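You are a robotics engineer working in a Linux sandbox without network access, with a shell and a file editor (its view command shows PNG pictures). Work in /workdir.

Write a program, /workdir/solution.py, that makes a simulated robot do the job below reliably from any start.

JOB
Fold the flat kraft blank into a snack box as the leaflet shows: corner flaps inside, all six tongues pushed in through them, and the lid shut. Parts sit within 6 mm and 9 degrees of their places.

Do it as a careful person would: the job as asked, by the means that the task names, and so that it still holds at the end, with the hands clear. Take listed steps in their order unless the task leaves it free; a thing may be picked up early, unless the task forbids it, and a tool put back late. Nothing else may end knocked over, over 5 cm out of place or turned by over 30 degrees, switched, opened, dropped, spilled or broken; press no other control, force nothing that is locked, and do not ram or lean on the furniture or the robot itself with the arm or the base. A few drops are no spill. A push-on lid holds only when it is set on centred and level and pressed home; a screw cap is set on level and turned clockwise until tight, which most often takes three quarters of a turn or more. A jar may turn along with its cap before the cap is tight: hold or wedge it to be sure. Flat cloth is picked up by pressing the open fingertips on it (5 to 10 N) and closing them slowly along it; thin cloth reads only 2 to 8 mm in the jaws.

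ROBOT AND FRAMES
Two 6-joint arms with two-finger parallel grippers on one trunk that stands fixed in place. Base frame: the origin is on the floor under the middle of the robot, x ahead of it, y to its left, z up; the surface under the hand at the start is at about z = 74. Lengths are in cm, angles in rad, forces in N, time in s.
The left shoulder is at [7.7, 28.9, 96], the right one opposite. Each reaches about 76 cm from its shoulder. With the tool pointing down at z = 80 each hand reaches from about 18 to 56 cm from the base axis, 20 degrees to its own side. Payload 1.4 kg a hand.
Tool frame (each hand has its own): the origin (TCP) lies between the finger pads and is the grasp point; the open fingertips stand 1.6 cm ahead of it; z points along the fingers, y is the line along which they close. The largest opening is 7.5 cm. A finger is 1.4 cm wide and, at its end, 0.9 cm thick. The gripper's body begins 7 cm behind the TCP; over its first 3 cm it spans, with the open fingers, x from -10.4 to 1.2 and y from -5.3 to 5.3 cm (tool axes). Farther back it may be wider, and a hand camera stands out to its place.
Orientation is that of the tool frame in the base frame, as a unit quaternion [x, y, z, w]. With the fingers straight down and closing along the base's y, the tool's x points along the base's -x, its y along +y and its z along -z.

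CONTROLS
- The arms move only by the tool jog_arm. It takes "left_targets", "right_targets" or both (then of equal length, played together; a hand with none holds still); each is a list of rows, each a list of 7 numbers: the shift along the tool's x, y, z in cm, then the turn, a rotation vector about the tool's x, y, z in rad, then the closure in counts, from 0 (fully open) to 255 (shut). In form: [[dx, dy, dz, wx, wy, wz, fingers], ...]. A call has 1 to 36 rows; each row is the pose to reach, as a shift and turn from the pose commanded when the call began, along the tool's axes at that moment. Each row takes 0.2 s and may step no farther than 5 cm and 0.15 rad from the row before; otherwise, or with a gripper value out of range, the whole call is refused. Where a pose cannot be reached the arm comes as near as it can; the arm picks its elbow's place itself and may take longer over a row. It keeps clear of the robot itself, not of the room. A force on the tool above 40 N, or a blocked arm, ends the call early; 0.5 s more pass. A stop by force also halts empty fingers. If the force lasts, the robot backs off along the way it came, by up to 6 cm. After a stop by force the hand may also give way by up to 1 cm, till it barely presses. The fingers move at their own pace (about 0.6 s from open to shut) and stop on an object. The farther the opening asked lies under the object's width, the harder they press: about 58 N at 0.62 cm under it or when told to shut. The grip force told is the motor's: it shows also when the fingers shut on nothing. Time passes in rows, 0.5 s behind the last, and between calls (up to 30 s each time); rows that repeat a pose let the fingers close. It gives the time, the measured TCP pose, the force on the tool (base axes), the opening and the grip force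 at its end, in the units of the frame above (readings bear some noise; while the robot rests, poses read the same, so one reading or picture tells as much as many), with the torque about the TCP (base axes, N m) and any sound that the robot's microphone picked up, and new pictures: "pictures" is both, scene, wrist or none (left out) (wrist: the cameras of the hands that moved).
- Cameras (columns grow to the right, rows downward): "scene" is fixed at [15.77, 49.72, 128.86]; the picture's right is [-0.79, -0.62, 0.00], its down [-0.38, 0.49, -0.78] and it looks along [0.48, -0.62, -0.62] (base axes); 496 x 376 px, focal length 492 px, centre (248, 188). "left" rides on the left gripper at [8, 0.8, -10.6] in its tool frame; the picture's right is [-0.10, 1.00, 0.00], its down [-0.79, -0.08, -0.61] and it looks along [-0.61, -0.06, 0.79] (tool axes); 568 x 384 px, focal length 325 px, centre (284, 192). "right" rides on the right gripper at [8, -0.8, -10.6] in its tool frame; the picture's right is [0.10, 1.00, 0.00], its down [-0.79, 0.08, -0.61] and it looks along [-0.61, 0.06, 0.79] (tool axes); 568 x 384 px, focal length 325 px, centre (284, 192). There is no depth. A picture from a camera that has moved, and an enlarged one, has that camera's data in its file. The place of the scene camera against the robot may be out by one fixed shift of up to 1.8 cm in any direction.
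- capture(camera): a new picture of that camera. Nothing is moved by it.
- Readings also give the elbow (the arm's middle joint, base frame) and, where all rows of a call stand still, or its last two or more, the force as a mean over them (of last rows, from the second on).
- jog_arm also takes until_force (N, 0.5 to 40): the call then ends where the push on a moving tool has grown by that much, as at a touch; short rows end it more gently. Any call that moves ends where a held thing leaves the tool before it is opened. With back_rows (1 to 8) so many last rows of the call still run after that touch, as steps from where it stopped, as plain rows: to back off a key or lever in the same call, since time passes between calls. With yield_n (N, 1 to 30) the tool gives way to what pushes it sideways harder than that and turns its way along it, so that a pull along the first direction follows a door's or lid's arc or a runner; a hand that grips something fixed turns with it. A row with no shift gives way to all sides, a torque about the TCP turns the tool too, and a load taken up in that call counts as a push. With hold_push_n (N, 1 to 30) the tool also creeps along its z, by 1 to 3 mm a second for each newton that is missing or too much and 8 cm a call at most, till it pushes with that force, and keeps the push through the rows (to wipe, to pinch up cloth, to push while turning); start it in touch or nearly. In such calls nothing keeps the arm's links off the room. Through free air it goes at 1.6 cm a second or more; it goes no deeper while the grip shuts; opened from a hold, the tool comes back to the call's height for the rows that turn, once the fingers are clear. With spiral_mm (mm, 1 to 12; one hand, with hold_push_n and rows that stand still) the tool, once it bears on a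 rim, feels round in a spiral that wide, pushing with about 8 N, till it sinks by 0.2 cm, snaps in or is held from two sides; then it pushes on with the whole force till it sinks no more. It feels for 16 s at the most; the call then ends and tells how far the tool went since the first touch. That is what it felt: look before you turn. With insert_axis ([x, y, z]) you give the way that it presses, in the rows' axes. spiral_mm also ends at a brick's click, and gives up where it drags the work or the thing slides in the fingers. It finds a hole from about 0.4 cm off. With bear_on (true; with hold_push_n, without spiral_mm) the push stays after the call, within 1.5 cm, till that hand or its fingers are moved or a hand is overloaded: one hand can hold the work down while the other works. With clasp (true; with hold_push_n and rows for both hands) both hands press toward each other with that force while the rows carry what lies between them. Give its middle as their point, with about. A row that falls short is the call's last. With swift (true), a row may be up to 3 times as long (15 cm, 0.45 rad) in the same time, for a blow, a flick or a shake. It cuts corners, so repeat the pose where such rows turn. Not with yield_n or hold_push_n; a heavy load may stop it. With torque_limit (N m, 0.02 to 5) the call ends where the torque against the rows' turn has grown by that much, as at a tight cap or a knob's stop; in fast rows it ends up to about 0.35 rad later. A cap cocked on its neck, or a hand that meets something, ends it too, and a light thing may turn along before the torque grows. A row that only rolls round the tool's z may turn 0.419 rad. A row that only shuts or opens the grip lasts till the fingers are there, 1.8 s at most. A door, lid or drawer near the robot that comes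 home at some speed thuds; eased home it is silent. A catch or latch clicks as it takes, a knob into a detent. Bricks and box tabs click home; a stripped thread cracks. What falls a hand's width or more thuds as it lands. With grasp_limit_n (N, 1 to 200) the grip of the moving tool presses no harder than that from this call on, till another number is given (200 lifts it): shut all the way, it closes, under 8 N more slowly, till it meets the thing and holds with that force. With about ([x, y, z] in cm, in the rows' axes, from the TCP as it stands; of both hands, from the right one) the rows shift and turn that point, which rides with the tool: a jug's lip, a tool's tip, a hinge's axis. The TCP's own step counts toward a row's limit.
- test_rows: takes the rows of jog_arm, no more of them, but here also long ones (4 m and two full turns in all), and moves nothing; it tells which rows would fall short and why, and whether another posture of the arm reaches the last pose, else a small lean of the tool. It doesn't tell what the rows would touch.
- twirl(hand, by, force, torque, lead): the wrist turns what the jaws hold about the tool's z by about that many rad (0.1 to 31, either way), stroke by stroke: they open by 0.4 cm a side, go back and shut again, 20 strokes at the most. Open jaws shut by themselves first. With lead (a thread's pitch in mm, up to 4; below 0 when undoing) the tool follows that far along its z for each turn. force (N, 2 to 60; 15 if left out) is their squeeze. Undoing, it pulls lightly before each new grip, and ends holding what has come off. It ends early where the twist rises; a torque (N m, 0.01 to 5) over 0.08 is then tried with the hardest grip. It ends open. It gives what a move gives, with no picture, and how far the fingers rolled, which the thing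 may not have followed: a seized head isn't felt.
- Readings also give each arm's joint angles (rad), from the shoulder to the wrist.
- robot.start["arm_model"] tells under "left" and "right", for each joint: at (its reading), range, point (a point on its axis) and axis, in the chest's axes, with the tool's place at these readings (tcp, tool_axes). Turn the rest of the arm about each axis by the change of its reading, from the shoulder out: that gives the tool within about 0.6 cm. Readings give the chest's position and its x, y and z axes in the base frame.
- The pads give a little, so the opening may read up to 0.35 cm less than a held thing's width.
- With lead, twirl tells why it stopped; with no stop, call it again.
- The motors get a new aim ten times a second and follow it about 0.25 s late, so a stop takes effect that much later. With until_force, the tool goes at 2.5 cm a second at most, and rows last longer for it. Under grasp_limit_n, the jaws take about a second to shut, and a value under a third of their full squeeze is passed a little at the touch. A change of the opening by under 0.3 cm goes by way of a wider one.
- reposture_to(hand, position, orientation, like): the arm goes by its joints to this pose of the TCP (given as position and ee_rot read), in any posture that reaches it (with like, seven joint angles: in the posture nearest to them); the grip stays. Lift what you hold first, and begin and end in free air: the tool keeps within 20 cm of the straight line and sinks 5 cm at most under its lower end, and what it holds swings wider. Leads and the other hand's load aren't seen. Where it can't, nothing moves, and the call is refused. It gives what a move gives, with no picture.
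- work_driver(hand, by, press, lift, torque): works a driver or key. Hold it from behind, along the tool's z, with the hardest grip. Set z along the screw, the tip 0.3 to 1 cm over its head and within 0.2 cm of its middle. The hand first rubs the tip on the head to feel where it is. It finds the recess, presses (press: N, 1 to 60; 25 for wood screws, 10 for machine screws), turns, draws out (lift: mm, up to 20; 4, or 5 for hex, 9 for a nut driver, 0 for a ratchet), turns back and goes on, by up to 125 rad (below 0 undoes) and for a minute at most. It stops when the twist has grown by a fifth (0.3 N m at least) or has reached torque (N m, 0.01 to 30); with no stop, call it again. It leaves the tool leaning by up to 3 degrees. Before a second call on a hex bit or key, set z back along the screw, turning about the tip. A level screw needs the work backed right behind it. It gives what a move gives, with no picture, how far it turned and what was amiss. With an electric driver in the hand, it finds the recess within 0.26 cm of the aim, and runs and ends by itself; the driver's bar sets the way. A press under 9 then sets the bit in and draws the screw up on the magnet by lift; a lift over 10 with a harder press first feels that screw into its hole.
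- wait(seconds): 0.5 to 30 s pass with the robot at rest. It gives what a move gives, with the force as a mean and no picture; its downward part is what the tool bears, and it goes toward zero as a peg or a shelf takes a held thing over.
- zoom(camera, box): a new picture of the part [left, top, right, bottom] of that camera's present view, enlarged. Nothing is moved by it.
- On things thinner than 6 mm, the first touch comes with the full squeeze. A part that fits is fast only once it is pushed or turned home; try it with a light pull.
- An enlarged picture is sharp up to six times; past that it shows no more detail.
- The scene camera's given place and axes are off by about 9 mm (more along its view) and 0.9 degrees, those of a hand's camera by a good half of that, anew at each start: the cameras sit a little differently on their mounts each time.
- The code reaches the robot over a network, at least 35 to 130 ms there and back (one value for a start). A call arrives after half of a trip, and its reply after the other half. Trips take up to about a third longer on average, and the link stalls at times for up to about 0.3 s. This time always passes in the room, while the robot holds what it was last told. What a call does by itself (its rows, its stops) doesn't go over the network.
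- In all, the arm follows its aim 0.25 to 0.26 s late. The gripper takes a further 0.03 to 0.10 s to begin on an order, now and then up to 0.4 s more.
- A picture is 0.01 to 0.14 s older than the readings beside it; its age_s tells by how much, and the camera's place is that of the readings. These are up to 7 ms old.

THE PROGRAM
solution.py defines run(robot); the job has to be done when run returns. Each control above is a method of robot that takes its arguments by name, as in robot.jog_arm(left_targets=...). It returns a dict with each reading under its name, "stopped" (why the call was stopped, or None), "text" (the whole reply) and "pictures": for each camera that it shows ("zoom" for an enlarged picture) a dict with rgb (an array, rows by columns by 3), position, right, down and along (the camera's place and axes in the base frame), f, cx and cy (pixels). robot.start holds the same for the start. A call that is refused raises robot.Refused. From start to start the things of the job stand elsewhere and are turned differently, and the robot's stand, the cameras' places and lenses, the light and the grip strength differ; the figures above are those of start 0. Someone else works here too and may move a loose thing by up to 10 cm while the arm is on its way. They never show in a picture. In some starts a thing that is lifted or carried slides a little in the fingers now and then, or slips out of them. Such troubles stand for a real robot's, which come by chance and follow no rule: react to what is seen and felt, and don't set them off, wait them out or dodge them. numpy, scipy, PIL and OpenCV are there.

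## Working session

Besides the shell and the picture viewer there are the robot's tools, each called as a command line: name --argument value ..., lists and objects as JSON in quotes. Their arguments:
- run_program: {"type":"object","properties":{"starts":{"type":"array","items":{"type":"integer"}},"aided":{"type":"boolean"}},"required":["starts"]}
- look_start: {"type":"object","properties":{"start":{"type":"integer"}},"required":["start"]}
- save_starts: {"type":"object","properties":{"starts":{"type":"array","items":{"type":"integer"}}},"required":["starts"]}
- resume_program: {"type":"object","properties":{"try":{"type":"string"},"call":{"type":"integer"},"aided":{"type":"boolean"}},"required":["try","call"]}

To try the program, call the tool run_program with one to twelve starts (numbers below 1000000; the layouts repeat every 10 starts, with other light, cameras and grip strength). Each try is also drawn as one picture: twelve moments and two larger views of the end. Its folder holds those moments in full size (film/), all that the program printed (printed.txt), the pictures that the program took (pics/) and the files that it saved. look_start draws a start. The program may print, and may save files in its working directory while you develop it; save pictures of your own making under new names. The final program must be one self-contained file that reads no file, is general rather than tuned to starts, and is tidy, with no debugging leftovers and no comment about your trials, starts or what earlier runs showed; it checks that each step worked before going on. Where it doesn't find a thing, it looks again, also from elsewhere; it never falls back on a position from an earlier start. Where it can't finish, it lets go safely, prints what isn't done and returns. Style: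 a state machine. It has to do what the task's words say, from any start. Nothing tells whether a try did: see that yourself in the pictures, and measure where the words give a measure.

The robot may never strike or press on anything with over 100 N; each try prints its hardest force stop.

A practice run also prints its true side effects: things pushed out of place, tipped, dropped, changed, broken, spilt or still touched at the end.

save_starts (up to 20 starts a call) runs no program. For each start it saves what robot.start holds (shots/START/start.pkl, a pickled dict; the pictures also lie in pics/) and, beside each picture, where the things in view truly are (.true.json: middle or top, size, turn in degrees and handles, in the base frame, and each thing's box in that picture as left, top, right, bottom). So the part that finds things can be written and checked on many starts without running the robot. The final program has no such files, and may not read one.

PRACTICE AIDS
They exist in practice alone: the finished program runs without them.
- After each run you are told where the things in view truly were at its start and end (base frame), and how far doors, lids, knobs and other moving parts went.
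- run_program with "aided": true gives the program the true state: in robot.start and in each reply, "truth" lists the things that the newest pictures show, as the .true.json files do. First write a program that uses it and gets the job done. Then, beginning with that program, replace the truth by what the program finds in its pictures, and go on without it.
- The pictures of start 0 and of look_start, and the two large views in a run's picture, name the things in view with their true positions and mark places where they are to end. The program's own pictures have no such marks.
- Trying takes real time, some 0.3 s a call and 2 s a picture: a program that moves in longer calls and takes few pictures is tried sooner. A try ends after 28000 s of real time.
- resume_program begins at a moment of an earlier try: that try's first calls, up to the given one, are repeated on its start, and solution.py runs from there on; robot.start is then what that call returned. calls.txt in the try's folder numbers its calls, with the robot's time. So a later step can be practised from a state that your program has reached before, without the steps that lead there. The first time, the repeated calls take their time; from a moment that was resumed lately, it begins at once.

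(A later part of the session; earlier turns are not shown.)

```bash
cd /workdir; cat src/a_geom.py src/c_card.py
```

```text
from devhook import DEV  # DEV
from copy import copy

import cv2
import numpy as np
from scipy.ndimage import gaussian_filter1d, maximum_filter
from scipy.sparse.csgraph import dijkstra
from scipy.spatial.transform import Rotation

# ---------------------------------------------------------------- geometry

X, Y, Z = np.eye(3)
TABLE = 74.0


def vec(*parts):
    return np.array(parts, float)


def unit(v):
    v = np.asarray(v, float)
    return v / np.linalg.norm(v)


def skew(v):
    return np.array([[0, -v[2], v[1]], [v[2], 0, -v[0]], [-v[1], v[0], 0.0]])


def rot(v):
    """The rotation matrix of a rotation vector."""
    angle = np.linalg.norm(v)
    if angle < 1e-12:
        return np.eye(3)
    k = skew(np.asarray(v) / angle)
    return np.eye(3) + np.sin(angle) * k + (1 - np.cos(angle)) * k @ k


def rotvec(matrix):
    return Rotation.from_matrix(matrix).as_rotvec()


def turn(axis, degrees):
    return rot(unit(axis) * np.radians(degrees))


class Pose:
    """A rigid frame. `a @ b` chains frames, or carries points out of frame a."""

    def __init__(self, p=(0, 0, 0), R=np.eye(3)):
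        self.p, self.R = np.array(p, float), np.array(R, float)

    def __matmul__(self, other):
        if isinstance(other, Pose):
            return Pose(self.p + self.R @ other.p, self.R @ other.R)
        return np.asarray(other, float) @ self.R.T + self.p

    def inv(self):
        return Pose(-self.R.T @ self.p, self.R.T)

    def shifted(self, by):
        return Pose(self.p + by, self.R)

    def backed(self, distance):
        return self.shifted(-distance * self.R[:, 2])

    def toward(self, other, share):
        return Pose(self.p + share * (other.p - self.p), self.R @ rot(share * rotvec(self.R.T @ other.R)))

    def gap(self, other):
        return np.linalg.norm(other.p - self.p), np.linalg.norm(rotvec(self.R.T @ other.R))


def hinge(point, axis, degrees):
    R = turn(axis, degrees)
    return Pose(point - R @ point, R)


def aim(z, x=None, y=None):
    """Tool axes with the fingers along z, and x or y as near as can be to the one given."""
    z = unit(z)
    if x is None:
        x = np.cross(y, z)
    x = unit(x - z * np.dot(x, z))
    return np.c_[x, np.cross(z, x), z]
from b_arm import *  # DEV

# ---------------------------------------------------------------- the card

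# The blank's plan, in cm: the origin is the middle of the floor, x runs to the right wall, y to the lid.
# Each part has its parent, a point of its crease, the way it lies from there and its rectangle.
PARTS = {
    "back": (None, (0, 0), (0, 0), (-6.77, 6.77, 5.7, 12.1)),
    "floor": ("back", (0, 5.7), (0, -1), (-6.9, 6.9, -5.7, 5.7)),
    "front": ("floor", (0, -5.7), (0, -1), (-6.77, 6.77, -12.0, -5.7)),
    "lid": ("back", (0, 12.1), (0, 1), (-7.53, 7.53, 12.1, 23.9)),
    "lip": ("lid", (0, 23.9), (0, 1), (-7.38, 7.38, 23.9, 26.8)),
}
SIDES = {"L": -1, "R": 1}
HOLES, TONGUES = {}, {}


def d_shape(middle, way, width, length):
    """The outline of a hole or tongue, from the middle of its straight side."""
    middle, way, radius = vec(*middle), vec(*way), width / 2
    across = vec(way[1], -way[0]) * radius
    arc = [middle + way * (length - radius + radius * np.sin(a)) + across * np.cos(a)
           for a in np.linspace(0, np.pi, 9)]
    return np.array([middle + across] + arc + [middle - across])


def add_side(n, s):
    for name, parent, near, far, low, high in (
            ("wall", "floor", 6.9, 13.2, -5.7, 5.7), ("frontflap", "front", 6.77, 12.27, -11.9, -5.85),
            ("backflap", "back", 6.77, 10.17, 5.85, 11.9), ("skirt", "lid", 7.53, 10.43, 12.4, 23.88),
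            ("lidflap", "lip", 7.38, 11.0, 24.02, 26.77)):
        PARTS[name + n] = (parent, (s * near, (low + high) / 2), (s, 0), (*sorted((s * near, s * far)), low, high))
    for name, parent, x, y, width, length in (
            ("fronttongue", "wall", 12.37, -3.9, 1.84, 1.71), ("backtongue", "wall", 12.37, 3.9, 1.84, 1.71),
            ("lidtongue", "skirt", 9.86, 21.72, 1.46, 1.35)):
        PARTS[name + n] = (parent + n, (s * x, y), (-s, 0), None)
        TONGUES[name + n] = d_shape((s * x, y), (-s, 0), width, length)
    HOLES["frontflap" + n] = d_shape((s * 8.57, -11.39), (0, 1), 2.1, 2.04)
    HOLES["backflap" + n] = d_shape((s * 8.57, 11.39), (0, -1), 2.1, 2.04)
    HOLES["lidflap" + n] = d_shape((s * 9.54, 26.37), (0, -1), 1.7, 1.65)


for side_name, side_sign in SIDES.items():
    add_side(side_name, side_sign)
NAMES = list(PARTS)
PANELS = [name for name in NAMES if PARTS[name][3]]
AS_CUT = dict.fromkeys(NAMES, 0.0) | dict.fromkeys(("front", "wallL", "wallR", "skirtL", "skirtR", "lip"), 12.0)


def creases_to(name):
    return [name] + creases_to(PARTS[name][0]) if PARTS[name][0] else []


MOVED_BY = np.array([[crease in creases_to(name) for crease in NAMES] for name in NAMES], float)


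class Card:
    """The card's state: the pose of its back wall's plane and the angle of every crease, in degrees."""

    def __init__(self, pose, angles):
        self.pose, self.angles = pose, dict(angles)
        self.frames, self.creases = {"back": pose}, {"back": (pose.p, np.zeros(3))}
        for name in NAMES[1:]:
            parent, point, way, _ = PARTS[name]
            point, axis, frame = vec(*point, 0), vec(way[1], -way[0], 0), self.frames[parent]
            self.frames[name] = frame @ hinge(point, axis, angles[name])
            self.creases[name] = (frame @ point, frame.R @ axis)

    def folded(self, **angles):
        return Card(self.pose, self.angles | angles)

    def moved(self, pose):
        return Card(pose, self.angles)

    def at(self, name, point, off=0.0):
        """Where a point of a part is, or a point so far off its inner face."""
        return self.frames[name] @ (*point, off)

    def corners(self, name):
        x0, x1, y0, y1 = PARTS[name][3]
        return self.frames[name] @ [(x0, y0, 0), (x1, y0, 0), (x1, y1, 0), (x0, y1, 0)]

    def hides(self, eye, points, margin=0.12):
        """Which points lie behind a panel, seen from the eye."""
        hidden = np.zeros(len(points), bool)
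        for name in PANELS:
            x0, x1, y0, y1 = PARTS[name][3]
            back = self.frames[name].inv()
            start, ends = back @ eye, back @ points
            crossing = (start[2] * ends[:, 2] < 0) & (np.abs(ends[:, 2]) > 0.06)
            share = start[2] / np.where(crossing, start[2] - ends[:, 2], 1)
            x, y = (start[:2] + (ends[:, :2] - start[:2]) * share[:, None]).T
            hidden |= crossing & (x > x0 - margin) & (x < x1 + margin) & (y > y0 - margin) & (y < y1 + margin)
        return hidden

    def edge_points(self):
        """Points along all edges and creases, and the direction of the line at each."""
        R = np.array([self.frames[name].R for name in NAMES])[EDGE_PART]
        p = np.array([self.frames[name].p for name in NAMES])[EDGE_PART]
        return np.einsum("nij,nj->ni", R, EDGE_POINT) + p, np.einsum("nij,nj->ni", R, EDGE_WAY)

    def free_edges(self):
        """Which edge points show as a step in brightness rather than as a dark groove."""
        bent = np.array([name in TONGUES and self.angles[name] > 12 for name in NAMES])
        return (EDGE_KIND == RIM) | bent[EDGE_OWNER]


RIM, CREASE, SLIT = range(3)


def trace_edges():
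    rows = []

    def line(name, a, b, kind, trim=0.0, owner=None):
        a, b = vec(*a, 0), vec(*b, 0)
        length = np.linalg.norm(b - a) - 2 * trim
        count = max(1, round(length / 0.35))
        rows.extend((NAMES.index(name), NAMES.index(owner or name), kind,
                     *(a + unit(b - a) * (trim + (k + 0.5) * length / count)), *unit(b - a)) for k in range(count))

    def on_crease(name, middle, axis):
        _, point, way, _ = PARTS[name]
        return way[axis] != 0 and abs(middle[axis] - point[axis]) < 0.01

    for name in PANELS:
        x0, x1, y0, y1 = PARTS[name][3]
        ring = [(x0, y0), (x1, y0), (x1, y1), (x0, y1), (x0, y0)]
        for a, b in zip(ring, ring[1:]):
            middle, axis = (vec(*a) + b) / 2, int(a[1] == b[1])
            if on_crease(name, middle, axis):
                line(name, a, b, CREASE, 0.12)
            elif not any(PARTS[child][0] == name and on_crease(child, middle, axis) for child in PANELS):
                line(name, a, b, RIM, 0.12)
    for name, outline in HOLES.items():
        for a, b in zip(outline, np.roll(outline, 1, 0)):
            line(name, a, b, RIM)
    for name, outline in TONGUES.items():
        for a, b in zip(outline, outline[1:]):
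            line(name, a, b, SLIT)
            line(PARTS[name][0], b, a, SLIT, owner=name)
    rows = np.array(rows)
    return *rows[:, :3].astype(int).T, rows[:, 3:6], rows[:, 6:]


EDGE_PART, EDGE_OWNER, EDGE_KIND, EDGE_POINT, EDGE_WAY = trace_edges()
```

```bash
cd /workdir; cat src/e_motion.py src/g_plan.py
```

```text
from d_vision import *  # DEV

# ---------------------------------------------------------------- moving

SHUT, OPEN, WIDEST = 0.0, 7.5, 7.5
FRICTION = vec(2, 5.5, 3.5, 4.5, 3.5, 3.3) / 1000  # How far each joint trails its command, in rad.
STIFFNESS = vec(80, 80, 80, 10, 10, 10) * 100  # Of each joint, in N cm a rad.


class Trouble(Exception):
    """A step did not go as planned."""


class Hand:
    """One arm: its model, what it was last told and what it last read."""

    def __init__(self, name, reply):
        self.name, self.model = name, ArmModel(1 if name == "left" else -1)
        self.read(reply)
        self.resync()
        self.gap = OPEN

    def read(self, reply):
        self.reading = Pose(reply[self.name + "_position"],
                            Rotation.from_quat(reply[self.name + "_ee_rot"]).as_matrix())
        q = np.delete(vec(*reply[self.name + "_joint angles"]), 2)
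        pose, points, axes = self.model.forward(q)
        tcp = pose.backed(TIP).p
        slopes = np.cross(axes, tcp - points).T
        self.q = q + slopes.T @ np.linalg.solve(slopes @ slopes.T + 100 * np.eye(3), self.reading.p - tcp)
        self.opening, self.force = reply[self.name + "_opening"], vec(*reply[self.name + "_force"])

    def resync(self):
        self.sent, self.goal, self.trim = self.reading, self.q, np.zeros(6)
        self.push = self.pushing = np.zeros(3)

    @property
    def pose(self):
        return self.model.true_pose(self.q)

    @property
    def target(self):
        return self.model.true_pose(self.goal)

    def joints_for(self, pose):
        q = self.model.joints_for(pose)
        if q is None:
            raise Trouble(f"the {self.name} hand cannot reach {pose.p.round(1)}")
        return q

    def row(self, q, gap):
        """Take the next aim, led by what friction holds back. Gives the TCP's pose and the closure."""
        moving = np.clip(np.abs(q - self.goal) / FRICTION, 0, 1)
        self.trim = self.trim + moving * (np.sign(q - self.goal) * FRICTION - self.trim)
        self.goal, self.gap = q, gap
        self.pushing = self.pushing + np.clip(self.push - self.pushing, -1.5, 1.5)
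        lead = self.trim + self.levers(q) @ self.pushing / STIFFNESS
        return self.model.forward(q + lead)[0].backed(TIP), 255 * (1 - gap / WIDEST)

    def levers(self, q):
        pose, points, axes = self.model.forward(q)
        return np.cross(axes, pose.p - points)

    def felt(self):
        """The force with which the fingertips push, from how far the joints trail their command."""
        behind = self.model.inverse(self.sent.backed(-TIP).p, self.sent.R) - self.trim - self.q
        return np.linalg.lstsq(self.levers(self.q), STIFFNESS * behind, rcond=None)[0]

    def line(self, poses, step=1.0, gap=None):
        """Joint angles and openings along straight lines through the poses."""
        track, last = [], self.target
        for pose in poses:
            shift, angle = last.gap(pose)
            count = max(1, int(np.ceil(max(shift / step, angle / min(0.11, 0.1 * step)))))
            track += [self.joints_for(last.toward(pose, (k + 1) / count)) for k in range(count)]
            last = pose
        return [(q, self.gap if gap is None else gap) for q in track]

    def swing(self, joints, gap=None):
        """Joint angles and openings along straight lines in joint space."""
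        whole, start = [], self.goal
        for end in joints:
            count = 1
            while True:
                track = [start + (end - start) * k / count for k in range(count + 1)]
                poses = [self.model.forward(q)[0] for q in track]
                worst = max(max(shift / 3.2, angle / 0.125) for shift, angle in map(Pose.gap, poses, poses[1:]))
                if worst <= 1:
                    break
                count = max(count + 1, int(count * worst))
            whole, start = whole + track[1:] + [end], end
        return [(q, self.gap if gap is None else gap) for q in whole]


class Rig:
    """The robot with its two hands and three cameras."""

    def __init__(self, robot):
        self.robot = robot
        self.left, self.right = self.hands = Hand("left", robot.start), Hand("right", robot.start)
        self.sounds = []
        for hand in self.hands:
            picture = robot.start["pictures"][hand.name]
            hand.model.mount = hand.reading.backed(-TIP).inv() @ stated_pose(picture)
            hand.lens = vec(picture["f"], picture["cx"], picture["cy"])

    def other(self, hand):
        return self.right if hand is self.left else self.left

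    def call(self, control, **arguments):
        reply = getattr(self.robot, control)(**arguments)
        if "left_position" in reply:
            for hand in self.hands:
                hand.read(reply)
        return reply

    def play(self, tracks, rest=0, **options):
        """Run the hands along their tracks together. A shorter track waits at its end."""
        count = max(map(len, tracks.values())) + rest
        for first in range(0, count, 36):
            targets = {}
            for hand, track in tracks.items():
                back, rows = hand.sent.inv(), []
                for k in range(first, min(first + 36, count)):
                    hand.sent, closure = hand.row(*track[min(k, len(track) - 1)])
                    shift = back @ hand.sent
                    rows.append([*map(float, shift.p), *map(float, rotvec(shift.R)), int(round(closure))])
                targets[hand.name + "_targets"] = rows
            reply = self.call("jog_arm", **targets, **options)
            if reply["stopped"] or "out of reach" in reply["text"]:
                for hand in tracks:
                    hand.resync()
                raise Trouble(f"a move ended early: {reply['stopped'] or reply['text']}")
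        return reply

    def move(self, hand, *poses, step=1.0, gap=None, rest=0):
        return self.play({hand: hand.line(poses, step, gap)}, rest)

    def swing(self, hand, pose, gap=None, rest=0):
        return self.play({hand: hand.swing([hand.joints_for(pose)], gap)}, rest)

    def grip(self, hand, gap, **options):
        return self.play({hand: [(hand.goal, gap)]}, 1, **options)

    def press(self, hand, force):
        """Let a hand that touches something push on it with this force from now on."""
        hand.push = np.array(force, float)
        self.play({hand: [(hand.goal, hand.gap)]}, int(np.abs(hand.push - hand.pushing).max() / 1.5))

    def settle(self, hand, within=0.08, tries=3):
        """Lead the command until the hand has come to its goal."""
        for _ in range(tries):
            if np.linalg.norm(hand.target.p - hand.pose.p) < within:
                break
            hand.trim = np.clip(hand.trim + 0.9 * (hand.goal - hand.q), -0.03, 0.03)
            self.play({hand: [(hand.goal, hand.gap)]})

    def picture(self, camera, box=None):
        if box is None:
            return self.call("capture", camera=camera)["pictures"][camera]
        return self.call("zoom", camera=camera, box=[int(edge) for edge in box])["pictures"]["zoom"]

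    def view(self, hand, box=None):
        return View(self.picture(hand.name, box), hand.model.camera(hand.q))

    def close_up(self, hand, point, radius):
        """An enlarged view of what lies within a radius of a point."""
        seen = hand.model.camera(hand.q).inv() @ point
        half = radius * hand.lens[0] / seen[2] * vec(1.48, 1)
        middle = np.clip(hand.lens[0] * seen[:2] / seen[2] + hand.lens[1:], half, 2 * hand.lens[1:] - half)
        return self.view(hand, np.r_[middle - half, middle + half])
from f_calib import *  # DEV

# ---------------------------------------------------------------- keeping clear

TIP_HALF, TIP_THICK, TIP_LENGTH = 0.7, 0.9, 1.3
# The steps of a finger behind its tip: least x, most x, thickness, and from where to where along z.
FINGER_STEPS = ((-3.3, 0.7, 1.05, -3.0, -TIP_LENGTH), (-4.8, 0.7, 1.7, -4.7, -3.0),
                (-7.8, 0.8, 2.4, -6.4, -4.7), (-10.4, 1.0, 2.8, -8.1, -6.4))
# The body, the motor, the camera's bar and the camera: least x, most x, half width, and from where to where along z.
BODY_BLOCKS = ((-10.4, 1.2, 5.3, -11.6, -8.1), (-7.5, -1.3, 3.1, -18.0, -11.6),
               (-1.3, 7.0, 1.5, -14.5, -11.5), (6.2, 10.8, 2.9, -15.8, -11.4))
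GRID_LOW, GRID_STEP, GRID_SIZE = vec(-15, 0, -22), 0.2, (150, 55, 130)
ARM_RADII = vec(3.4, 4, 4, 4.6, 4.3, 4.3, 4.3, 5.5, 4.5, 4.5, 4.5)
BENCH = vec(14.2, 90.5)  # The front and the top of what the arms stand on.


def wanted_room(z):
    """The clearance that a part of the hand should have, by its place along the fingers."""
    return 0.3 + 0.09 * np.abs(z)


class HandShape:
    """The hand at one opening, but for its fingertips: a table of distances, and points on its surface."""

    known = {}

    @classmethod
    def of(cls, gap):
        gap = round(2 * gap) / 2
        if gap not in cls.known:
            cls.known[gap] = cls(gap)
        return cls.known[gap]

    def __init__(self, gap):
        boxes = [((x0, gap / 2, z0), (x1, gap / 2 + t, z1)) for x0, x1, t, z0, z1 in FINGER_STEPS]
        boxes += [((x0, -half, z0), (x1, half, z1)) for x0, x1, half, z0, z1 in BODY_BLOCKS]
        axes = np.ix_(*(GRID_LOW[k] + GRID_STEP * (np.arange(GRID_SIZE[k], dtype="f4") + 0.5) for k in range(3)))
        distance, skin, corners = np.inf, [], []
        for low, high in boxes:
            x, y, z = (np.maximum(low[k] - axes[k], axes[k] - high[k]) for k in range(3))
            outside = np.sqrt(np.maximum(x, 0) ** 2 + np.maximum(y, 0) ** 2 + np.maximum(z, 0) ** 2)
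            distance = np.minimum(distance, outside + np.minimum(np.maximum(np.maximum(x, y), z), 0))
            grid = np.stack(np.meshgrid(*(np.linspace(a, b, int((b - a) / 1.6) + 2) for a, b in zip(low, high))), -1)
            ends = ((grid == low) | (grid == high)).sum(-1)
            skin.append(grid[ends > 0])
            corners.append(grid[ends == 3])
        self.lack = (wanted_room(axes[2]) - distance).astype("f4").ravel()
        skin.append([(0, gap / 2 + 0.3, 0)])
        self.skin, self.corners = (np.unique(np.vstack([np.vstack(v), np.vstack(v) * (1, -1, 1)]), axis=0)
                                   for v in (skin, corners))

    def shortfall(self, p, R, points):
        """For each hand pose, by how much the nearest of the points is too near."""
        local = (points[None] - p[:, None]).astype("f4") @ R.astype("f4")
        local[..., 1] = np.abs(local[..., 1])
        cells = np.clip((local - GRID_LOW.astype("f4")) / GRID_STEP, 0, np.array(GRID_SIZE, "f4") - 1).astype("i4")
        return self.lack[(cells[..., 0] * GRID_SIZE[1] + cells[..., 1]) * GRID_SIZE[2] + cells[..., 2]].max(1, initial=-9)


def arm_spheres(model, q, p, R):
    """The middles of spheres that cover the arm from its wrist to its shoulder."""
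    angles = q - JOINT_SQUARE
    swing, pitches = -model.side * angles[:, :1], np.cumsum(angles[:, 1:4], 1).T[..., None]
    out = np.cos(swing) * X + np.sin(swing) * Y
    ahead, up = np.cos(pitches) * out - np.sin(pitches) * Z, np.sin(pitches) * out + np.cos(pitches) * Z
    wrist, shoulder = p + R @ WRIST_IN_HAND, vec(6, 30 * model.side, 96) + 2 * out
    return np.stack([wrist, wrist + 8 * ahead[2] - 0.5 * up[2], wrist + 5 * ahead[2] + 4 * up[2]]
                    + [wrist + WRIST_DROP * up[2] - 6 * k * ahead[1] for k in range(4)]
                    + [shoulder + UPPER_ARM * k / 4 * up[0] for k in (4, 3, 2, 1)], 1)


def spread_card():
    """Points over all panels, each with the distance from the fingertips within which it counts."""
    rows = []
    for name in PANELS:
        x0, x1, y0, y1 = PARTS[name][3]
        nx, ny = 4 * int((x1 - x0) / 1.4 + 1), 4 * int((y1 - y0) / 1.4 + 1)
        for i in range(nx + 1):
            for j in range(ny + 1):
                level = (i % 2 + j % 2 == 0) + (i % 4 + j % 4 == 0) + (i in (0, nx) or j in (0, ny))
                rows.append((NAMES.index(name), x0 + (x1 - x0) * i / nx, y0 + (y1 - y0) * j / ny, 0,
                             (4.5, 9, 99, 99)[level]))
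    rows = np.array(rows)
    return rows[:, 0].astype(int), rows[:, 1:4], rows[:, 4]


SKIN_PART, SKIN_POINT, SKIN_RANGE = spread_card()


def card_skin(card, near, without=()):
    R = np.array([card.frames[name].R for name in NAMES])[SKIN_PART]
    points = np.einsum("nij,nj->ni", R, SKIN_POINT) + np.array([card.frames[name].p for name in NAMES])[SKIN_PART]
    wanted = ~np.isin(SKIN_PART, [NAMES.index(name) for name in without])
    return points[wanted & (np.linalg.norm(points - near, axis=1) < SKIN_RANGE)]


class Room:
    """What one hand has to keep clear of, besides the card: the table, standing things and the other arm."""

    def __init__(self, hand, things, other=None, places=()):
        """The other arm is taken to be at all of its places, each given by joint angles and opening."""
        self.model, self.things, self.spheres = hand.model, things, np.full((len(ARM_RADII), 3), 999.0)
        for q, gap in places:
            pose = other.model.true_pose(q)
            self.things = np.vstack([self.things, pose @ HandShape.of(gap).skin])
            self.spheres = np.vstack([self.spheres, arm_spheres(other.model, q[None], pose.p[None], pose.R[None])[0]])

    def joints(self, p, R):
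        back = self.model.foot().inv()
        return self.model.inverse(back @ p, back.R @ R) - self.model.cal[ZEROS]

    def shortfall(self, q, p, R, gap, points):
        """For each pose, by how much the hand or arm comes too near to anything, in cm."""
        shape, middle = HandShape.of(gap), p.mean(0)
        points = np.vstack([points, self.things])
        points = points[np.linalg.norm(points - middle, axis=1) < 32 + np.ptp(p, axis=0).max()]
        heights = p[:, 2:] + R[:, 2] @ shape.corners.T - TABLE
        arm = arm_spheres(self.model, q, p, R)
        body = np.concatenate([arm, (p[:, None] + (R @ [(-4.4, -7.5, -1.5, 8.5), (0,) * 4,
                                                        (-14, -9, -9, -13.5)]).transpose(0, 2, 1))], 1)
        radii = np.r_[ARM_RADII, 3.5, 5.5, 5.5, 3]
        between = np.linalg.norm(body[:, :, None] - self.spheres, axis=3) - radii[:, None]
        between -= np.resize(ARM_RADII, len(self.spheres))
        near = np.linalg.norm(arm[:, :5, None] - points[::5], axis=3).min(2, initial=99) - ARM_RADII[:5]
        bench = np.linalg.norm(np.maximum(body[..., ::2] - BENCH, 0), axis=2) - radii - 3 * (np.arange(len(radii)) == 0)
        return np.max([shape.shortfall(p, R, points), (wanted_room(shape.corners[:, 2]) - heights).max(1),
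                       3 * (2 - bench.min(1)), 10 * (-1.2 - q[:, 3]),
                       1.2 - between.min((1, 2)), 1.2 - near.min(1), (2 + TABLE + ARM_RADII - arm[..., 2]).max(1)], 0)


class Touch:
    """A station of a stroke: the card as it then is, and where the hand is to be.

    The hand's point `lead` lies at the point. With a normal, the fingertips stand on the plane through the point.
    `finger` picks one finger of an open hand. The tool's axes are those of the stroke, turned by `ride`.
    The parts in `without` are meant to be touched."""

    def __init__(self, card, point, normal=None, gap=SHUT, finger=0, lead=(0, 0, 0), ride=np.eye(3), without=()):
        self.card, self.point, self.normal, self.ride = card, point, normal, ride
        self.gap, self.finger, self.without = gap, finger, without
        self.lead = vec(*lead) + finger * (gap + TIP_THICK) / 2 * Y

    def place(self, axes):
        R = self.ride @ axes
        p = self.point - R @ self.lead
        if self.normal is not None:
            half = vec(TIP_HALF, TIP_THICK / 2 if self.finger else TIP_THICK + self.gap / 2, 0)
            p = p + (np.abs(self.normal @ R) @ half)[..., None] * self.normal
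        return p, R

    def pose(self, axes=np.eye(3)):
        return Pose(*self.place(axes))


def stroke_cost(room, touches, R=np.eye(3)[None], liking=lambda R: 0):
    """The cost of a stroke with each of the tool axes R, and its worst shortfall of clearance."""
    cost, worst = np.zeros(len(R)) + liking(R), np.full(len(R), -np.inf)
    places = [touch.place(R) for touch in touches]
    joints = [room.joints(*place) for place in places]
    spare = np.min([np.minimum(q - JOINT_LOW, JOINT_HIGH - q).min(1) for q in joints], 0)
    stretch = np.min([q[:, 2] for q in joints], 0)
    cost += np.where(spare > 0.07, 3 * np.maximum(0.25 - spare, 0) + np.maximum(0.7 - stretch, 0), np.inf)
    for k in np.argsort([min(k % 3, 1) for k in range(len(touches))], kind="stable"):
        live = np.flatnonzero(cost + 3 * np.maximum(worst, 0) < np.min(cost) + 8)
        worst[np.setdiff1d(np.arange(len(R)), live)] = np.inf
        if len(live):
            touch = touches[k]
            lack = room.shortfall(joints[k][live], places[k][0][live], places[k][1][live], touch.gap,
                                  card_skin(touch.card, places[k][0][live].mean(0), touch.without))
            worst[live] = np.maximum(worst[live], lack)
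    return cost + 3 * np.maximum(worst, 0) + 0.3 * np.maximum(worst, -1), worst


def find_way(room, start, end, gap, card):
    """Joint angles from which to which the arm swings to get from start to end without touching anything."""
    model, random = room.model, np.random.default_rng(0)

    def lack(joints):
        poses = [model.true_pose(q) for q in joints]
        p, R = np.array([pose.p for pose in poses]), np.array([pose.R for pose in poses])
        points = card_skin(card, p[p[:, 2].argmin()])
        tips = p[:, None] + R[:, None, :, 1] * vec(-0.5, 0.5)[:, None] * gap
        near = np.linalg.norm(tips[:, :, None] - points, axis=3).min((1, 2))
        return np.max([room.shortfall(np.array(joints), p, R, gap, points), 1.8 - near, TABLE + 1.5 - p[:, 2]], 0)

    def free(a, b):
        count = int(np.abs(nodes[a] - nodes[b]) @ LEVERS / 1.5) + 2
        joints = nodes[a] + np.linspace(0, 1, count)[:, None] * (nodes[b] - nodes[a])
        allowed = np.max([ends[k] - np.abs(joints - nodes[k]) @ LEVERS / 12 for k in (0, 1)], 0)
        return np.all(lack(joints) < np.maximum(allowed, 0) + 0.15)

    def offer(q):
        if q is not None and lack([q])[0] < np.maximum(ends - np.abs(q - nodes[:2]) @ LEVERS / 12, 0).max():
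            nodes.append(q)

    nodes, ends = [start, end], lack([start, end]) + 0.2
    for attempt in range(7):
        for _ in range(30):
            share = random.choice([0, 1, random.uniform()], p=(0.35, 0.35, 0.3))
            near = model.true_pose(start + share * (end - start))
            reach = random.uniform(2, 9 + 4 * attempt)
            pose = near.backed(reach * random.uniform()).shifted(reach * (random.uniform() * Z + random.normal(0, 0.2, 3)))
            q = model.joints_for(Pose(pose.p, rot(random.normal(0, 0.02 * reach, 3)) @ pose.R), 0.08)
            offer(q)
            if q is not None and attempt > 1:
                offer(q - np.eye(6)[0] * random.uniform(0.1, 0.6))
        lengths = np.abs(np.array(nodes)[:, None] - nodes) @ LEVERS + 3
        if attempt == 0:
            verdicts = {}
        for pair, verdict in verdicts.items():
            lengths[pair] *= verdict
        for _ in range(150):
            before = dijkstra(lengths, indices=0, return_predecessors=True)[1]
            if before[1] < 0:
                break
            way = [1]
            while way[0]:
                way.insert(0, before[way[0]])
            for a, b in zip(way, way[1:]):
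                if (a, b) not in verdicts:
                    verdicts[a, b] = verdicts[b, a] = free(a, b)
                if not verdicts[a, b]:
                    lengths[a, b] = lengths[b, a] = 0
                    break
            else:
                return [nodes[k] for k in way[1:]]
    return None


LEVERS = vec(40, 35, 30, 22, 18, 9)  # About how far the hand moves with each joint, in cm a rad.
```

```bash
cd /workdir; cat src/h_work.py
```

```text
from g_plan import *  # DEV

# ---------------------------------------------------------------- strokes

MIRROR = np.diag([1.0, -1, 1])
ONE_FINGER = 2.5  # The opening at which one finger works alone.


def held(hand, heading, dip, roll):
    """Tool axes from the left hand's heading, dip and roll in degrees; the right hand's are their mirror image."""
    R = turn(Z, heading) @ turn(Y, dip - 90) @ DOWN @ turn(Z, roll)
    return R if hand.model.side > 0 else MIRROR @ R @ MIRROR


def grid(hand, headings, dips, rolls):
    return np.array([held(hand, heading, dip, roll) for heading in headings for dip in dips for roll in rolls])


def lower_finger(R):
    return -np.sign(R[2, 1])


def on_panel(name, along, inset):
    """A point of a panel: so far along its crease from the middle, and so far in from its outer edge."""
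    _, point, way, (x0, x1, y0, y1) = PARTS[name]
    length = (x1 - x0) * abs(way[0]) + (y1 - y0) * abs(way[1])
    return vec(*point) + (length - inset) * vec(*way) + along * np.abs(way[::-1])


def bearing(card, name, point, **options):
    """The station at which the fingertips bear on the outside of a panel."""
    return Touch(card, card.at(name, point, -0.05), -card.frames[name].R[:, 2], without=(name,), **options)


def carry(card, name, point, **options):
    """The station at which the jaws lie on both sides of a panel. The stroke's axes are then the panel's own."""
    return Touch(card, card.at(name, point), ride=card.frames[name].R, without=(name,), **options)


def glide(start, goal, count, lead=1.8):
    """Poses of the card from start to goal, with the shift ahead of the turn."""
    return [Pose(start.toward(goal, min(1, lead * t)).p, start.toward(goal, t).R) for t in np.linspace(0, 1, count)]


def pinch_axes(name, slants):
    """Axes, in a panel's frame, of jaws that take its outer edge, at these slants in degrees."""
    way = vec(*PARTS[name][2], 0)
    return np.array([turn(Z, slant) @ aim(-way, y=side * Z) for slant in slants for side in (1, -1)])


def slip_under(card, name, along, finger, depth=0.6):
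    """Stations at which one finger comes down beside a panel's outer edge and slides under it."""
    def station(inset, height, **options):
        x, y, _ = card.at(name, on_panel(name, along, inset))
        return Touch(card, vec(x, y, TABLE + height), Z, ONE_FINGER, finger, **options)
    edge = card.at(name, on_panel(name, along, 0))[2] - TABLE
    low = max(0.08, edge - 1.3)
    return [station(-1.3, edge + 1.5), station(-1.3, low), station(depth, low, without=(name,))]


class Lift:
    """A stroke in which the side of the shut fingers bears on a panel's edge, lifts it and lays the panel over.

    The cards are the states that it goes through. The hand dips along the crease and leans outward, in degrees."""

    def __init__(self, hand, cards, name, along, dip, lean):
        first, side, edge = cards[0], hand.model.side, on_panel(name, along, 0)
        self.out = first.pose.R @ (*PARTS[name][2], 0)
        heading = turn(Z, np.degrees(np.arctan2(-self.out[0] * side, self.out[1] * side)))

        def slope(card):
            way = card.frames[name].R @ (*PARTS[name][2], 0)
            return np.degrees(np.arctan2(way[2], way @ self.out)) if way[2] > -0.1 or way @ self.out > 0 else 180

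        def axes(card):
            leaning = np.interp(slope(card), (25, 90, 150, 180), (-5, lean, lean, 0))
            return heading @ turn(X, -side * leaning) @ held(hand, 0, dip, 0)

        def on_edge(card, away=0.0, up=0.0):
            corner = (TIP_HALF, -np.sign(axes(card)[:, 1] @ self.out) * TIP_THICK / 2, 0)
            return Touch(card, card.at(name, edge) + away * self.out + (up - below) * Z, lead=corner,
                         ride=axes(card), without=(name,))

        below = np.clip(first.at(name, edge)[2] - TABLE - 0.03, 0, 0.8)
        self.on_table = below < 0.8
        self.above, self.beside, self.begun = on_edge(first, 1.0, 2.5), on_edge(first, 1.0), on_edge(first, 0, 0.7)
        self.rise = [on_edge(card) for card in cards if slope(card) <= 25] or [on_edge(first)]
        self.over = [bearing(card, name, on_panel(name, along, 0.8), ride=axes(card))
                     for card in cards if slope(card) > 45]
        self.stations = [self.beside, on_edge(first, -1.5), self.over[0]] + self.over[::-3]


def tongue_jaws(hand, card, tongue, bend, slant):
    """For jaws at `bend` degrees to a tongue's panel: their frame at its root (x along the fingers' way,
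    z toward the finger that lies on the panel's edge), their axes, and how high that edge is in the frame."""
    panel, root, way, _ = PARTS[tongue]
    way = vec(*way, 0)
    frame = card.folded(**{tongue: bend}).frames[tongue] @ Pose((*root, 0), np.c_[way, np.cross(Z, way), Z])
    strip = np.abs(on_panel(panel, 0, 0)[0] - root[0])
    return frame, aim(X, y=-hand.model.side * Z) @ turn(Y, -slant), strip * np.sin(np.radians(bend))


def tongue_clamp(hand, card, tongue, bend, slant=25, depth=0.7, gap=None, back=0.0):
    """The station at which the jaws hold the strip between a tongue's root and the panel's edge.

    One finger lies on the tongue, its corner so deep past the root and in the middle of the opening."""
    frame, axes, edge = tongue_jaws(hand, card, tongue, bend, slant)
    short, long = depth * np.tan(np.radians(slant)), depth / np.tan(np.radians(slant))
    aside = (min(long, 2 * TIP_HALF / np.cos(np.radians(slant)) - short) - short) / 2
    return Touch(card, frame @ (depth * X + aside * np.cross(axes[:, 1], X) + edge / 2 * Z), gap=gap or edge + 0.1,
                 lead=(TIP_HALF, 0, back), ride=frame.R @ axes, without=(PARTS[tongue][0],))


def tongue_rule(hand, card, tongue, bend, reach, slant=25, gap=3.0):
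    """The station at which one finger lies on the panel's edge like a rule and reaches so far over the tongue."""
    frame, axes, edge = tongue_jaws(hand, card, tongue, bend, slant)
    return Touch(card, frame @ (reach, 0, edge - 0.15 - gap / 2), gap=gap, lead=(0, 0, -0.5), ride=frame.R @ axes,
                 without=(PARTS[tongue][0],))


# ---------------------------------------------------------------- the hands at the card

class Work:
    """What the hands do at the card. With the lid toward the robot, the left hand has the card's right side."""

    def __init__(self, rig, card, things):
        self.rig, self.card, self.things = rig, card, things

    def hand_at(self, name):
        return self.rig.left if name[-1] == "R" else self.rig.right

    def room(self, hand, beside=None):
        """What the hand has to keep clear of, with the other hand where it is, or at some stations."""
        other = self.rig.other(hand)
        places = [(other.goal, other.gap)] if beside is None else [(other.joints_for(p), gap) for p, gap in beside]
        return Room(hand, self.things, other, places)

    def alone(self, hand):
        return [(self.parked(self.rig.other(hand)), SHUT)]

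    def choose(self, hand, touches, choices, liking=lambda R: 0, beside=None):
        """The best of some tool axes for a stroke."""
        cost, worst = stroke_cost(self.room(hand, beside), touches, choices, liking)
        best = np.argmin(cost)
        DEV.say("choose", hand, touches[0].ride @ choices[best], cost[best], worst[best])  # DEV
        if not np.isfinite(cost[best]):
            raise Trouble(f"the {hand.name} hand has no way to reach the card")
        return choices[best]

    def pick(self, hand, strokes, beside=None):
        """The best of some strokes, each given with its stations and a cost of its own."""
        room = self.room(hand, beside)
        costs = [stroke_cost(room, stations)[0][0] + cost for _, stations, cost in strokes]
        if not np.isfinite(min(costs)):
            raise Trouble(f"the {hand.name} hand has no way to reach the card")
        DEV.say("pick", hand, strokes[np.argmin(costs)][1][0].ride, min(costs), stroke_cost(room, strokes[np.argmin(costs)][1])[1][0])  # DEV
        return strokes[np.argmin(costs)][0]

    def go(self, hand, pose, gap=SHUT):
        end = hand.joints_for(pose)
        if np.abs(end - hand.goal).max() > 1e-3 or gap != hand.gap:
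            way = find_way(self.room(hand), hand.goal, end, max(gap, hand.gap), self.card)
            if way is None:
                raise Trouble(f"the {hand.name} hand finds no free way")
            self.rig.play({hand: hand.swing(way, gap)})

    def follow(self, hand, touches, axes=np.eye(3), step=1.0, rest=0):
        """Run through the stations, and take the card to be as at the last."""
        self.rig.move(hand, *[touch.pose(axes) for touch in touches], step=step, rest=rest)
        self.card = touches[-1].card

    def parked(self, hand):
        return Pose((33, 24 * hand.model.side, 90), held(hand, -20, 75, 0))

    def park(self, hand):
        self.go(hand, self.parked(hand))

    def withdraw(self, hand, distance=3.0):
        hand.push = np.zeros(3)
        self.rig.move(hand, hand.target.backed(distance), step=0.7)

    def pin(self, hand, cards, name, point, beside, force=12):
        """Press on a panel that lies on the table, so that it stays there while the other hand works beside."""
        touches = [Touch(card, card.at(name, point, 0.03), Z) for card in cards]
        axes = self.choose(hand, touches, grid(hand, range(-90, 1, 15), (35, 45, 55, 65, 75), range(-120, 121, 30)),
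                           beside=beside)
        self.park(self.rig.other(hand))
        self.go(hand, touches[0].pose(axes).shifted(3 * Z))
        self.follow(hand, touches[:1], axes, step=0.7)
        self.rig.press(hand, -force * Z)

    def unpin(self, hand):
        self.rig.press(hand, 0 * Z)
        self.rig.move(hand, hand.target.backed(1.5).shifted(2 * Z))

    def look_at(self, hand, point):
        eye, nominal = hand.model.camera_in_hand(), held(hand, -65, 78, 0)
        touch = Touch(self.card, point, lead=eye @ (0, -6, 28))
        axes = self.choose(hand, [touch], grid(hand, range(-95, -15, 15), (62, 70, 78, 86), (-15, 0, 15)),
                           lambda R: 2 * (3 - (R * nominal).sum((1, 2))))
        self.go(hand, touch.pose(axes))

    def survey(self, focus, doubtful=()):
        """Look at the card with both hands, about a panel's middle, and fit its state."""
        views = []
        for hand in self.rig.hands:
            self.park(hand)
        for hand in self.rig.hands:
            self.look_at(hand, self.card.corners(focus).mean(0) + 2 * hand.model.side * Y)
            views.append(self.rig.view(hand))
        if DEV.fake: return  # DEV
        fit = recognise(self.card, views, doubtful)
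        DEV.fitted(self, fit)  # DEV
        if fit.share() < 0.75:
            raise Trouble("the card is not to be seen")
        self.card = fit.card

    def sight(self, hand, free=()):
        """The card as this hand sees it from where it is, which takes out what its arm's model misses there."""
        view = self.rig.view(hand)
        if DEV.fake: return self.card  # DEV
        believed = view.pose
        view.align(self.card, 40)

        def refine(guess):
            return Fit(guess, [view], STILL, dict.fromkeys(free, 4), (0.5, 0.5, 0.5, 2, 2, 2))

        fit = mend(refine(self.card), refine, free)
        error = fit.views[0].pose @ believed.inv()
        DEV.sighted(self, hand, fit, error, free)  # DEV
        if min(fit.share(), fit.share(free or NAMES)) < 0.7 or np.linalg.norm(error @ hand.pose.p - hand.pose.p) > 1.2:
            raise Trouble("the card is not where it was")
        return fit.card.moved(error.inv() @ fit.card.pose)

    def plan_lift(self, hand, cards, name, alongs=(0,), leans=(30, 45)):
        lifts = [(Lift(hand, cards, name, along, dip, lean), -0.01 * lean - 0.005 * dip)
                 for along in alongs for dip in (50, 60, 70, 80) for lean in leans]
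        return self.pick(hand, [(lift, lift.stations, cost) for lift, cost in lifts], self.alone(hand))

    def catch(self, hand, lift, force):
        """Bring the fingers against the panel's edge and begin to lift it. Gives how far off they met it."""
        rig = self.rig
        for down in (3, 4, 5, 4, 5) if lift.on_table else (0,):
            self.go(hand, lift.above.pose())
            rig.move(hand, lift.beside.pose(), step=0.6)
            rig.press(hand, -down * Z)
            rig.move(hand, lift.rise[0].pose(), step=0.4)
            rig.press(hand, -down * Z - (force + 0.35 * down) * lift.out)
            offset = hand.pose.p - hand.target.p
            DEV.note("edge", down, offset @ lift.out, offset[2])  # DEV
            if not lift.on_table:
                return np.zeros(3)
            if offset @ lift.out > -1:
                offset = np.clip(offset @ lift.out, -0.5, 0.3) * lift.out + np.clip(offset[2], -0.5, 0.5) * Z
                hand.push = 0.6 * Z - force * lift.out
                rig.move(hand, lift.begun.pose().shifted(offset), step=0.3)
                DEV.note("begun", (hand.pose.p - hand.target.p) @ lift.out, (hand.pose.p - hand.target.p)[2])  # DEV
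                if (hand.pose.p - hand.target.p) @ lift.out > -1:
                    return offset
            rig.press(hand, 0 * Z)
            rig.move(hand, hand.target.shifted(2.5 * Z))
        raise Trouble("the fingers do not catch the card's edge")

    def lift(self, hand, lift, force=3.0):
        """Make a lifting stroke, up to its last station."""
        offset = self.catch(hand, lift, force)
        hand.push = -0.8 * force * lift.out
        self.rig.move(hand, lift.rise[-1].pose().shifted(offset), lift.over[0].pose(), step=0.4)
        DEV.note("risen", (hand.pose.p - hand.target.p) @ lift.out, (hand.pose.p - hand.target.p)[2])  # DEV
        hand.push = 0 * Z
        self.follow(hand, lift.over[1:], step=0.8, rest=1)

    def fold(self, name, last, pin_at, flatten=None, beside=()):
        """Lay a side panel or a flap over to the last angle, so that it springs back to stand about upright."""
        hand = self.hand_at(name)
        other, before = self.rig.other(hand), self.card
        flat = before.folded(**{flatten: 0}) if flatten else before
        cards = [flat.folded(**{name: angle}) for angle in np.linspace(flat.angles[name], last, 17)]
        lift = self.plan_lift(hand, cards, name)
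        self.pin(other, [flat, cards[-1]], PARTS[name][0], pin_at,
                 [(touch.pose(), touch.gap) for touch in lift.stations + list(beside)])
        self.lift(hand, lift)
        self.rig.settle(hand)
        DEV.truth("over", name); DEV.shot(self)  # DEV
        self.rig.call("wait", seconds=4)
        rest = 0.83 * last - 38
        self.follow(hand, [touch for touch in lift.over[::-1] if touch.card.angles[name] > rest - 15])
        self.card = before.folded(**{name: rest})
        if flatten:
            self.card = self.card.folded(**{flatten: min(before.angles[flatten], 9)})
        self.withdraw(hand)

    def crease(self, tongue, rule=32):
        """Bend an upright side wall's tongue in too far with the jaws, and smooth it back to its proper angle."""
        rig, hand, wall, before = self.rig, self.hand_at(tongue), PARTS[tongue][0], self.card
        entry = np.clip(before.angles[wall] - 34, 28, 42)
        self.go(hand, tongue_clamp(hand, before, tongue, entry, gap=ONE_FINGER, back=2.5).pose(), ONE_FINGER)
        rig.settle(hand)
        seen = self.sight(hand, [wall])
        pushed, upright = seen.folded(**{wall: 93}), seen.folded(**{wall: 79})
        self.follow(hand, [tongue_clamp(hand, seen, tongue, entry)], step=0.4, rest=1)
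        rig.settle(hand)
        rig.grip(hand, SHUT, grasp_limit_n=4)
        self.follow(hand, [tongue_clamp(hand, pushed, tongue, 57)], step=0.3, rest=8)
        DEV.truth("swept", wall, tongue, hand=hand)  # DEV
        self.follow(hand, [tongue_clamp(hand, upright, tongue, 42)], step=0.3)
        rig.move(hand, tongue_rule(hand, upright, tongue, 42, -0.3).pose(), step=0.5, gap=3.0, rest=2)
        self.follow(hand, [tongue_rule(hand, upright, tongue, rule, reach) for reach in (-0.3, 1.7)], step=0.4, rest=5)
        DEV.truth("ruled", wall, tongue, hand=hand)  # DEV
        rig.grip(hand, 5.0)
        self.withdraw(hand, 4.5)
        self.card = before.folded(**{tongue: 65, wall: 76})

    def gauge(self, tongue):
        """Measure a tongue from across the card, after a survey."""
        view = self.rig.close_up(self.rig.other(self.hand_at(tongue)), self.card.at(tongue, TONGUES[tongue].mean(0)), 2.5)
        if DEV.fake: return  # DEV
        DEV.store(self, view, "zoom_" + tongue)  # DEV
        self.card = self.card.folded(**{tongue: gauge_tongue(self.card, tongue, view) - 1.5})

    def pinch(self, hand, cards, name, along=0.0, depth=1.0, force=8):
        """Take a panel's outer edge between the jaws and carry it through these states of the card."""
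        stations = [carry(card, name, on_panel(name, along, depth), gap=ONE_FINGER) for card in cards]
        axes = self.choose(hand, stations, pinch_axes(name, (-45, -30, -15, 0, 15, 30, 45)))
        self.go(hand, stations[0].pose(axes).backed(depth + 2), ONE_FINGER)
        self.follow(hand, stations[:1], axes, 0.6)
        self.rig.grip(hand, SHUT, grasp_limit_n=force)
        self.follow(hand, stations[1:], axes, 0.8, 1)

    def let_go(self, hand):
        self.rig.grip(hand, ONE_FINGER)
        self.withdraw(hand)

    def lean_out(self, name, rest):
        """Bend an upright panel back, so that it stays at a smaller angle."""
        hand, before = self.hand_at(name), self.card
        self.pinch(hand, [before.folded(**{name: angle}) for angle in np.linspace(before.angles[name], rest - 13, 5)], name)
        DEV.truth("leant", name)  # DEV
        self.rig.call("wait", seconds=2)
        self.let_go(hand)
        self.card = before.folded(**{name: rest})

    def drag(self, goal):
        """Take the flat blank by a raised panel and slide it toward a pose, as far as one grip goes."""
        rig, card, plans = self.rig, self.card, []
        path = glide(card.pose, goal, 19)
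        for hand, name, along in ((rig.right, "wallL", 0), (rig.left, "wallR", 0), (rig.right, "front", -4),
                                  (rig.right, "front", 0), (rig.right, "front", 4)):
            room, point, raised = self.room(hand, self.alone(hand)), on_panel(name, along, 1.0), card.folded(**{name: 50})
            stations = [carry(raised.moved(pose), name, point, gap=ONE_FINGER) for pose in path]
            choices = pinch_axes(name, (-30, -15, 0, 15, 30))
            costs = np.maximum.accumulate([stroke_cost(room, [touch], choices)[0] for touch in stations[::2]])
            for k, axes in enumerate(choices):
                count, lying = np.sum(costs[:, k] < 1), stations[0].ride @ axes
                if count > 1:
                    under = slip_under(card, name, along, lower_finger(lying))
                    cost = stroke_cost(room, under, lying[None])[0][0] + costs[count - 1, k] - count + 0.3 * abs(k // 2 - 2)
                    plans.append((cost, hand, name, point, axes, lying, under, stations[:2 * count - 1]))
        if not plans:
            raise Trouble("no hand can take hold of the blank")
        _, hand, name, point, axes, lying, under, stations = min(plans, key=lambda plan: plan[0])
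        DEV.say("drag %s %d" % (name, len(stations)), hand, lying, 0, 0)  # DEV
        other = rig.other(hand)
        self.pin(other, [card], "floor", (-0.2 * point[0], 3),
                 [(under[1].pose(lying), ONE_FINGER), (stations[0].pose(axes), ONE_FINGER)], 8)
        self.go(hand, under[0].pose(lying), ONE_FINGER)
        self.follow(hand, under[1:2], lying, rest=1)
        rig.settle(hand)
        self.follow(hand, under[2:] + [bearing(card.folded(**{name: angle}), name, point, gap=ONE_FINGER,
                                               finger=lower_finger(lying)) for angle in (22, 30, 38)], lying, 0.6)
        self.follow(hand, stations[:1], axes, 0.6, 1)
        rig.grip(hand, SHUT, grasp_limit_n=25)
        self.unpin(other)
        self.park(other)
        self.follow(hand, stations[1:], axes, 1.5, 1)
        DEV.shot(self)  # DEV
        self.let_go(hand)
        self.card = card.folded(**{name: 25}).moved(self.card.pose)
```

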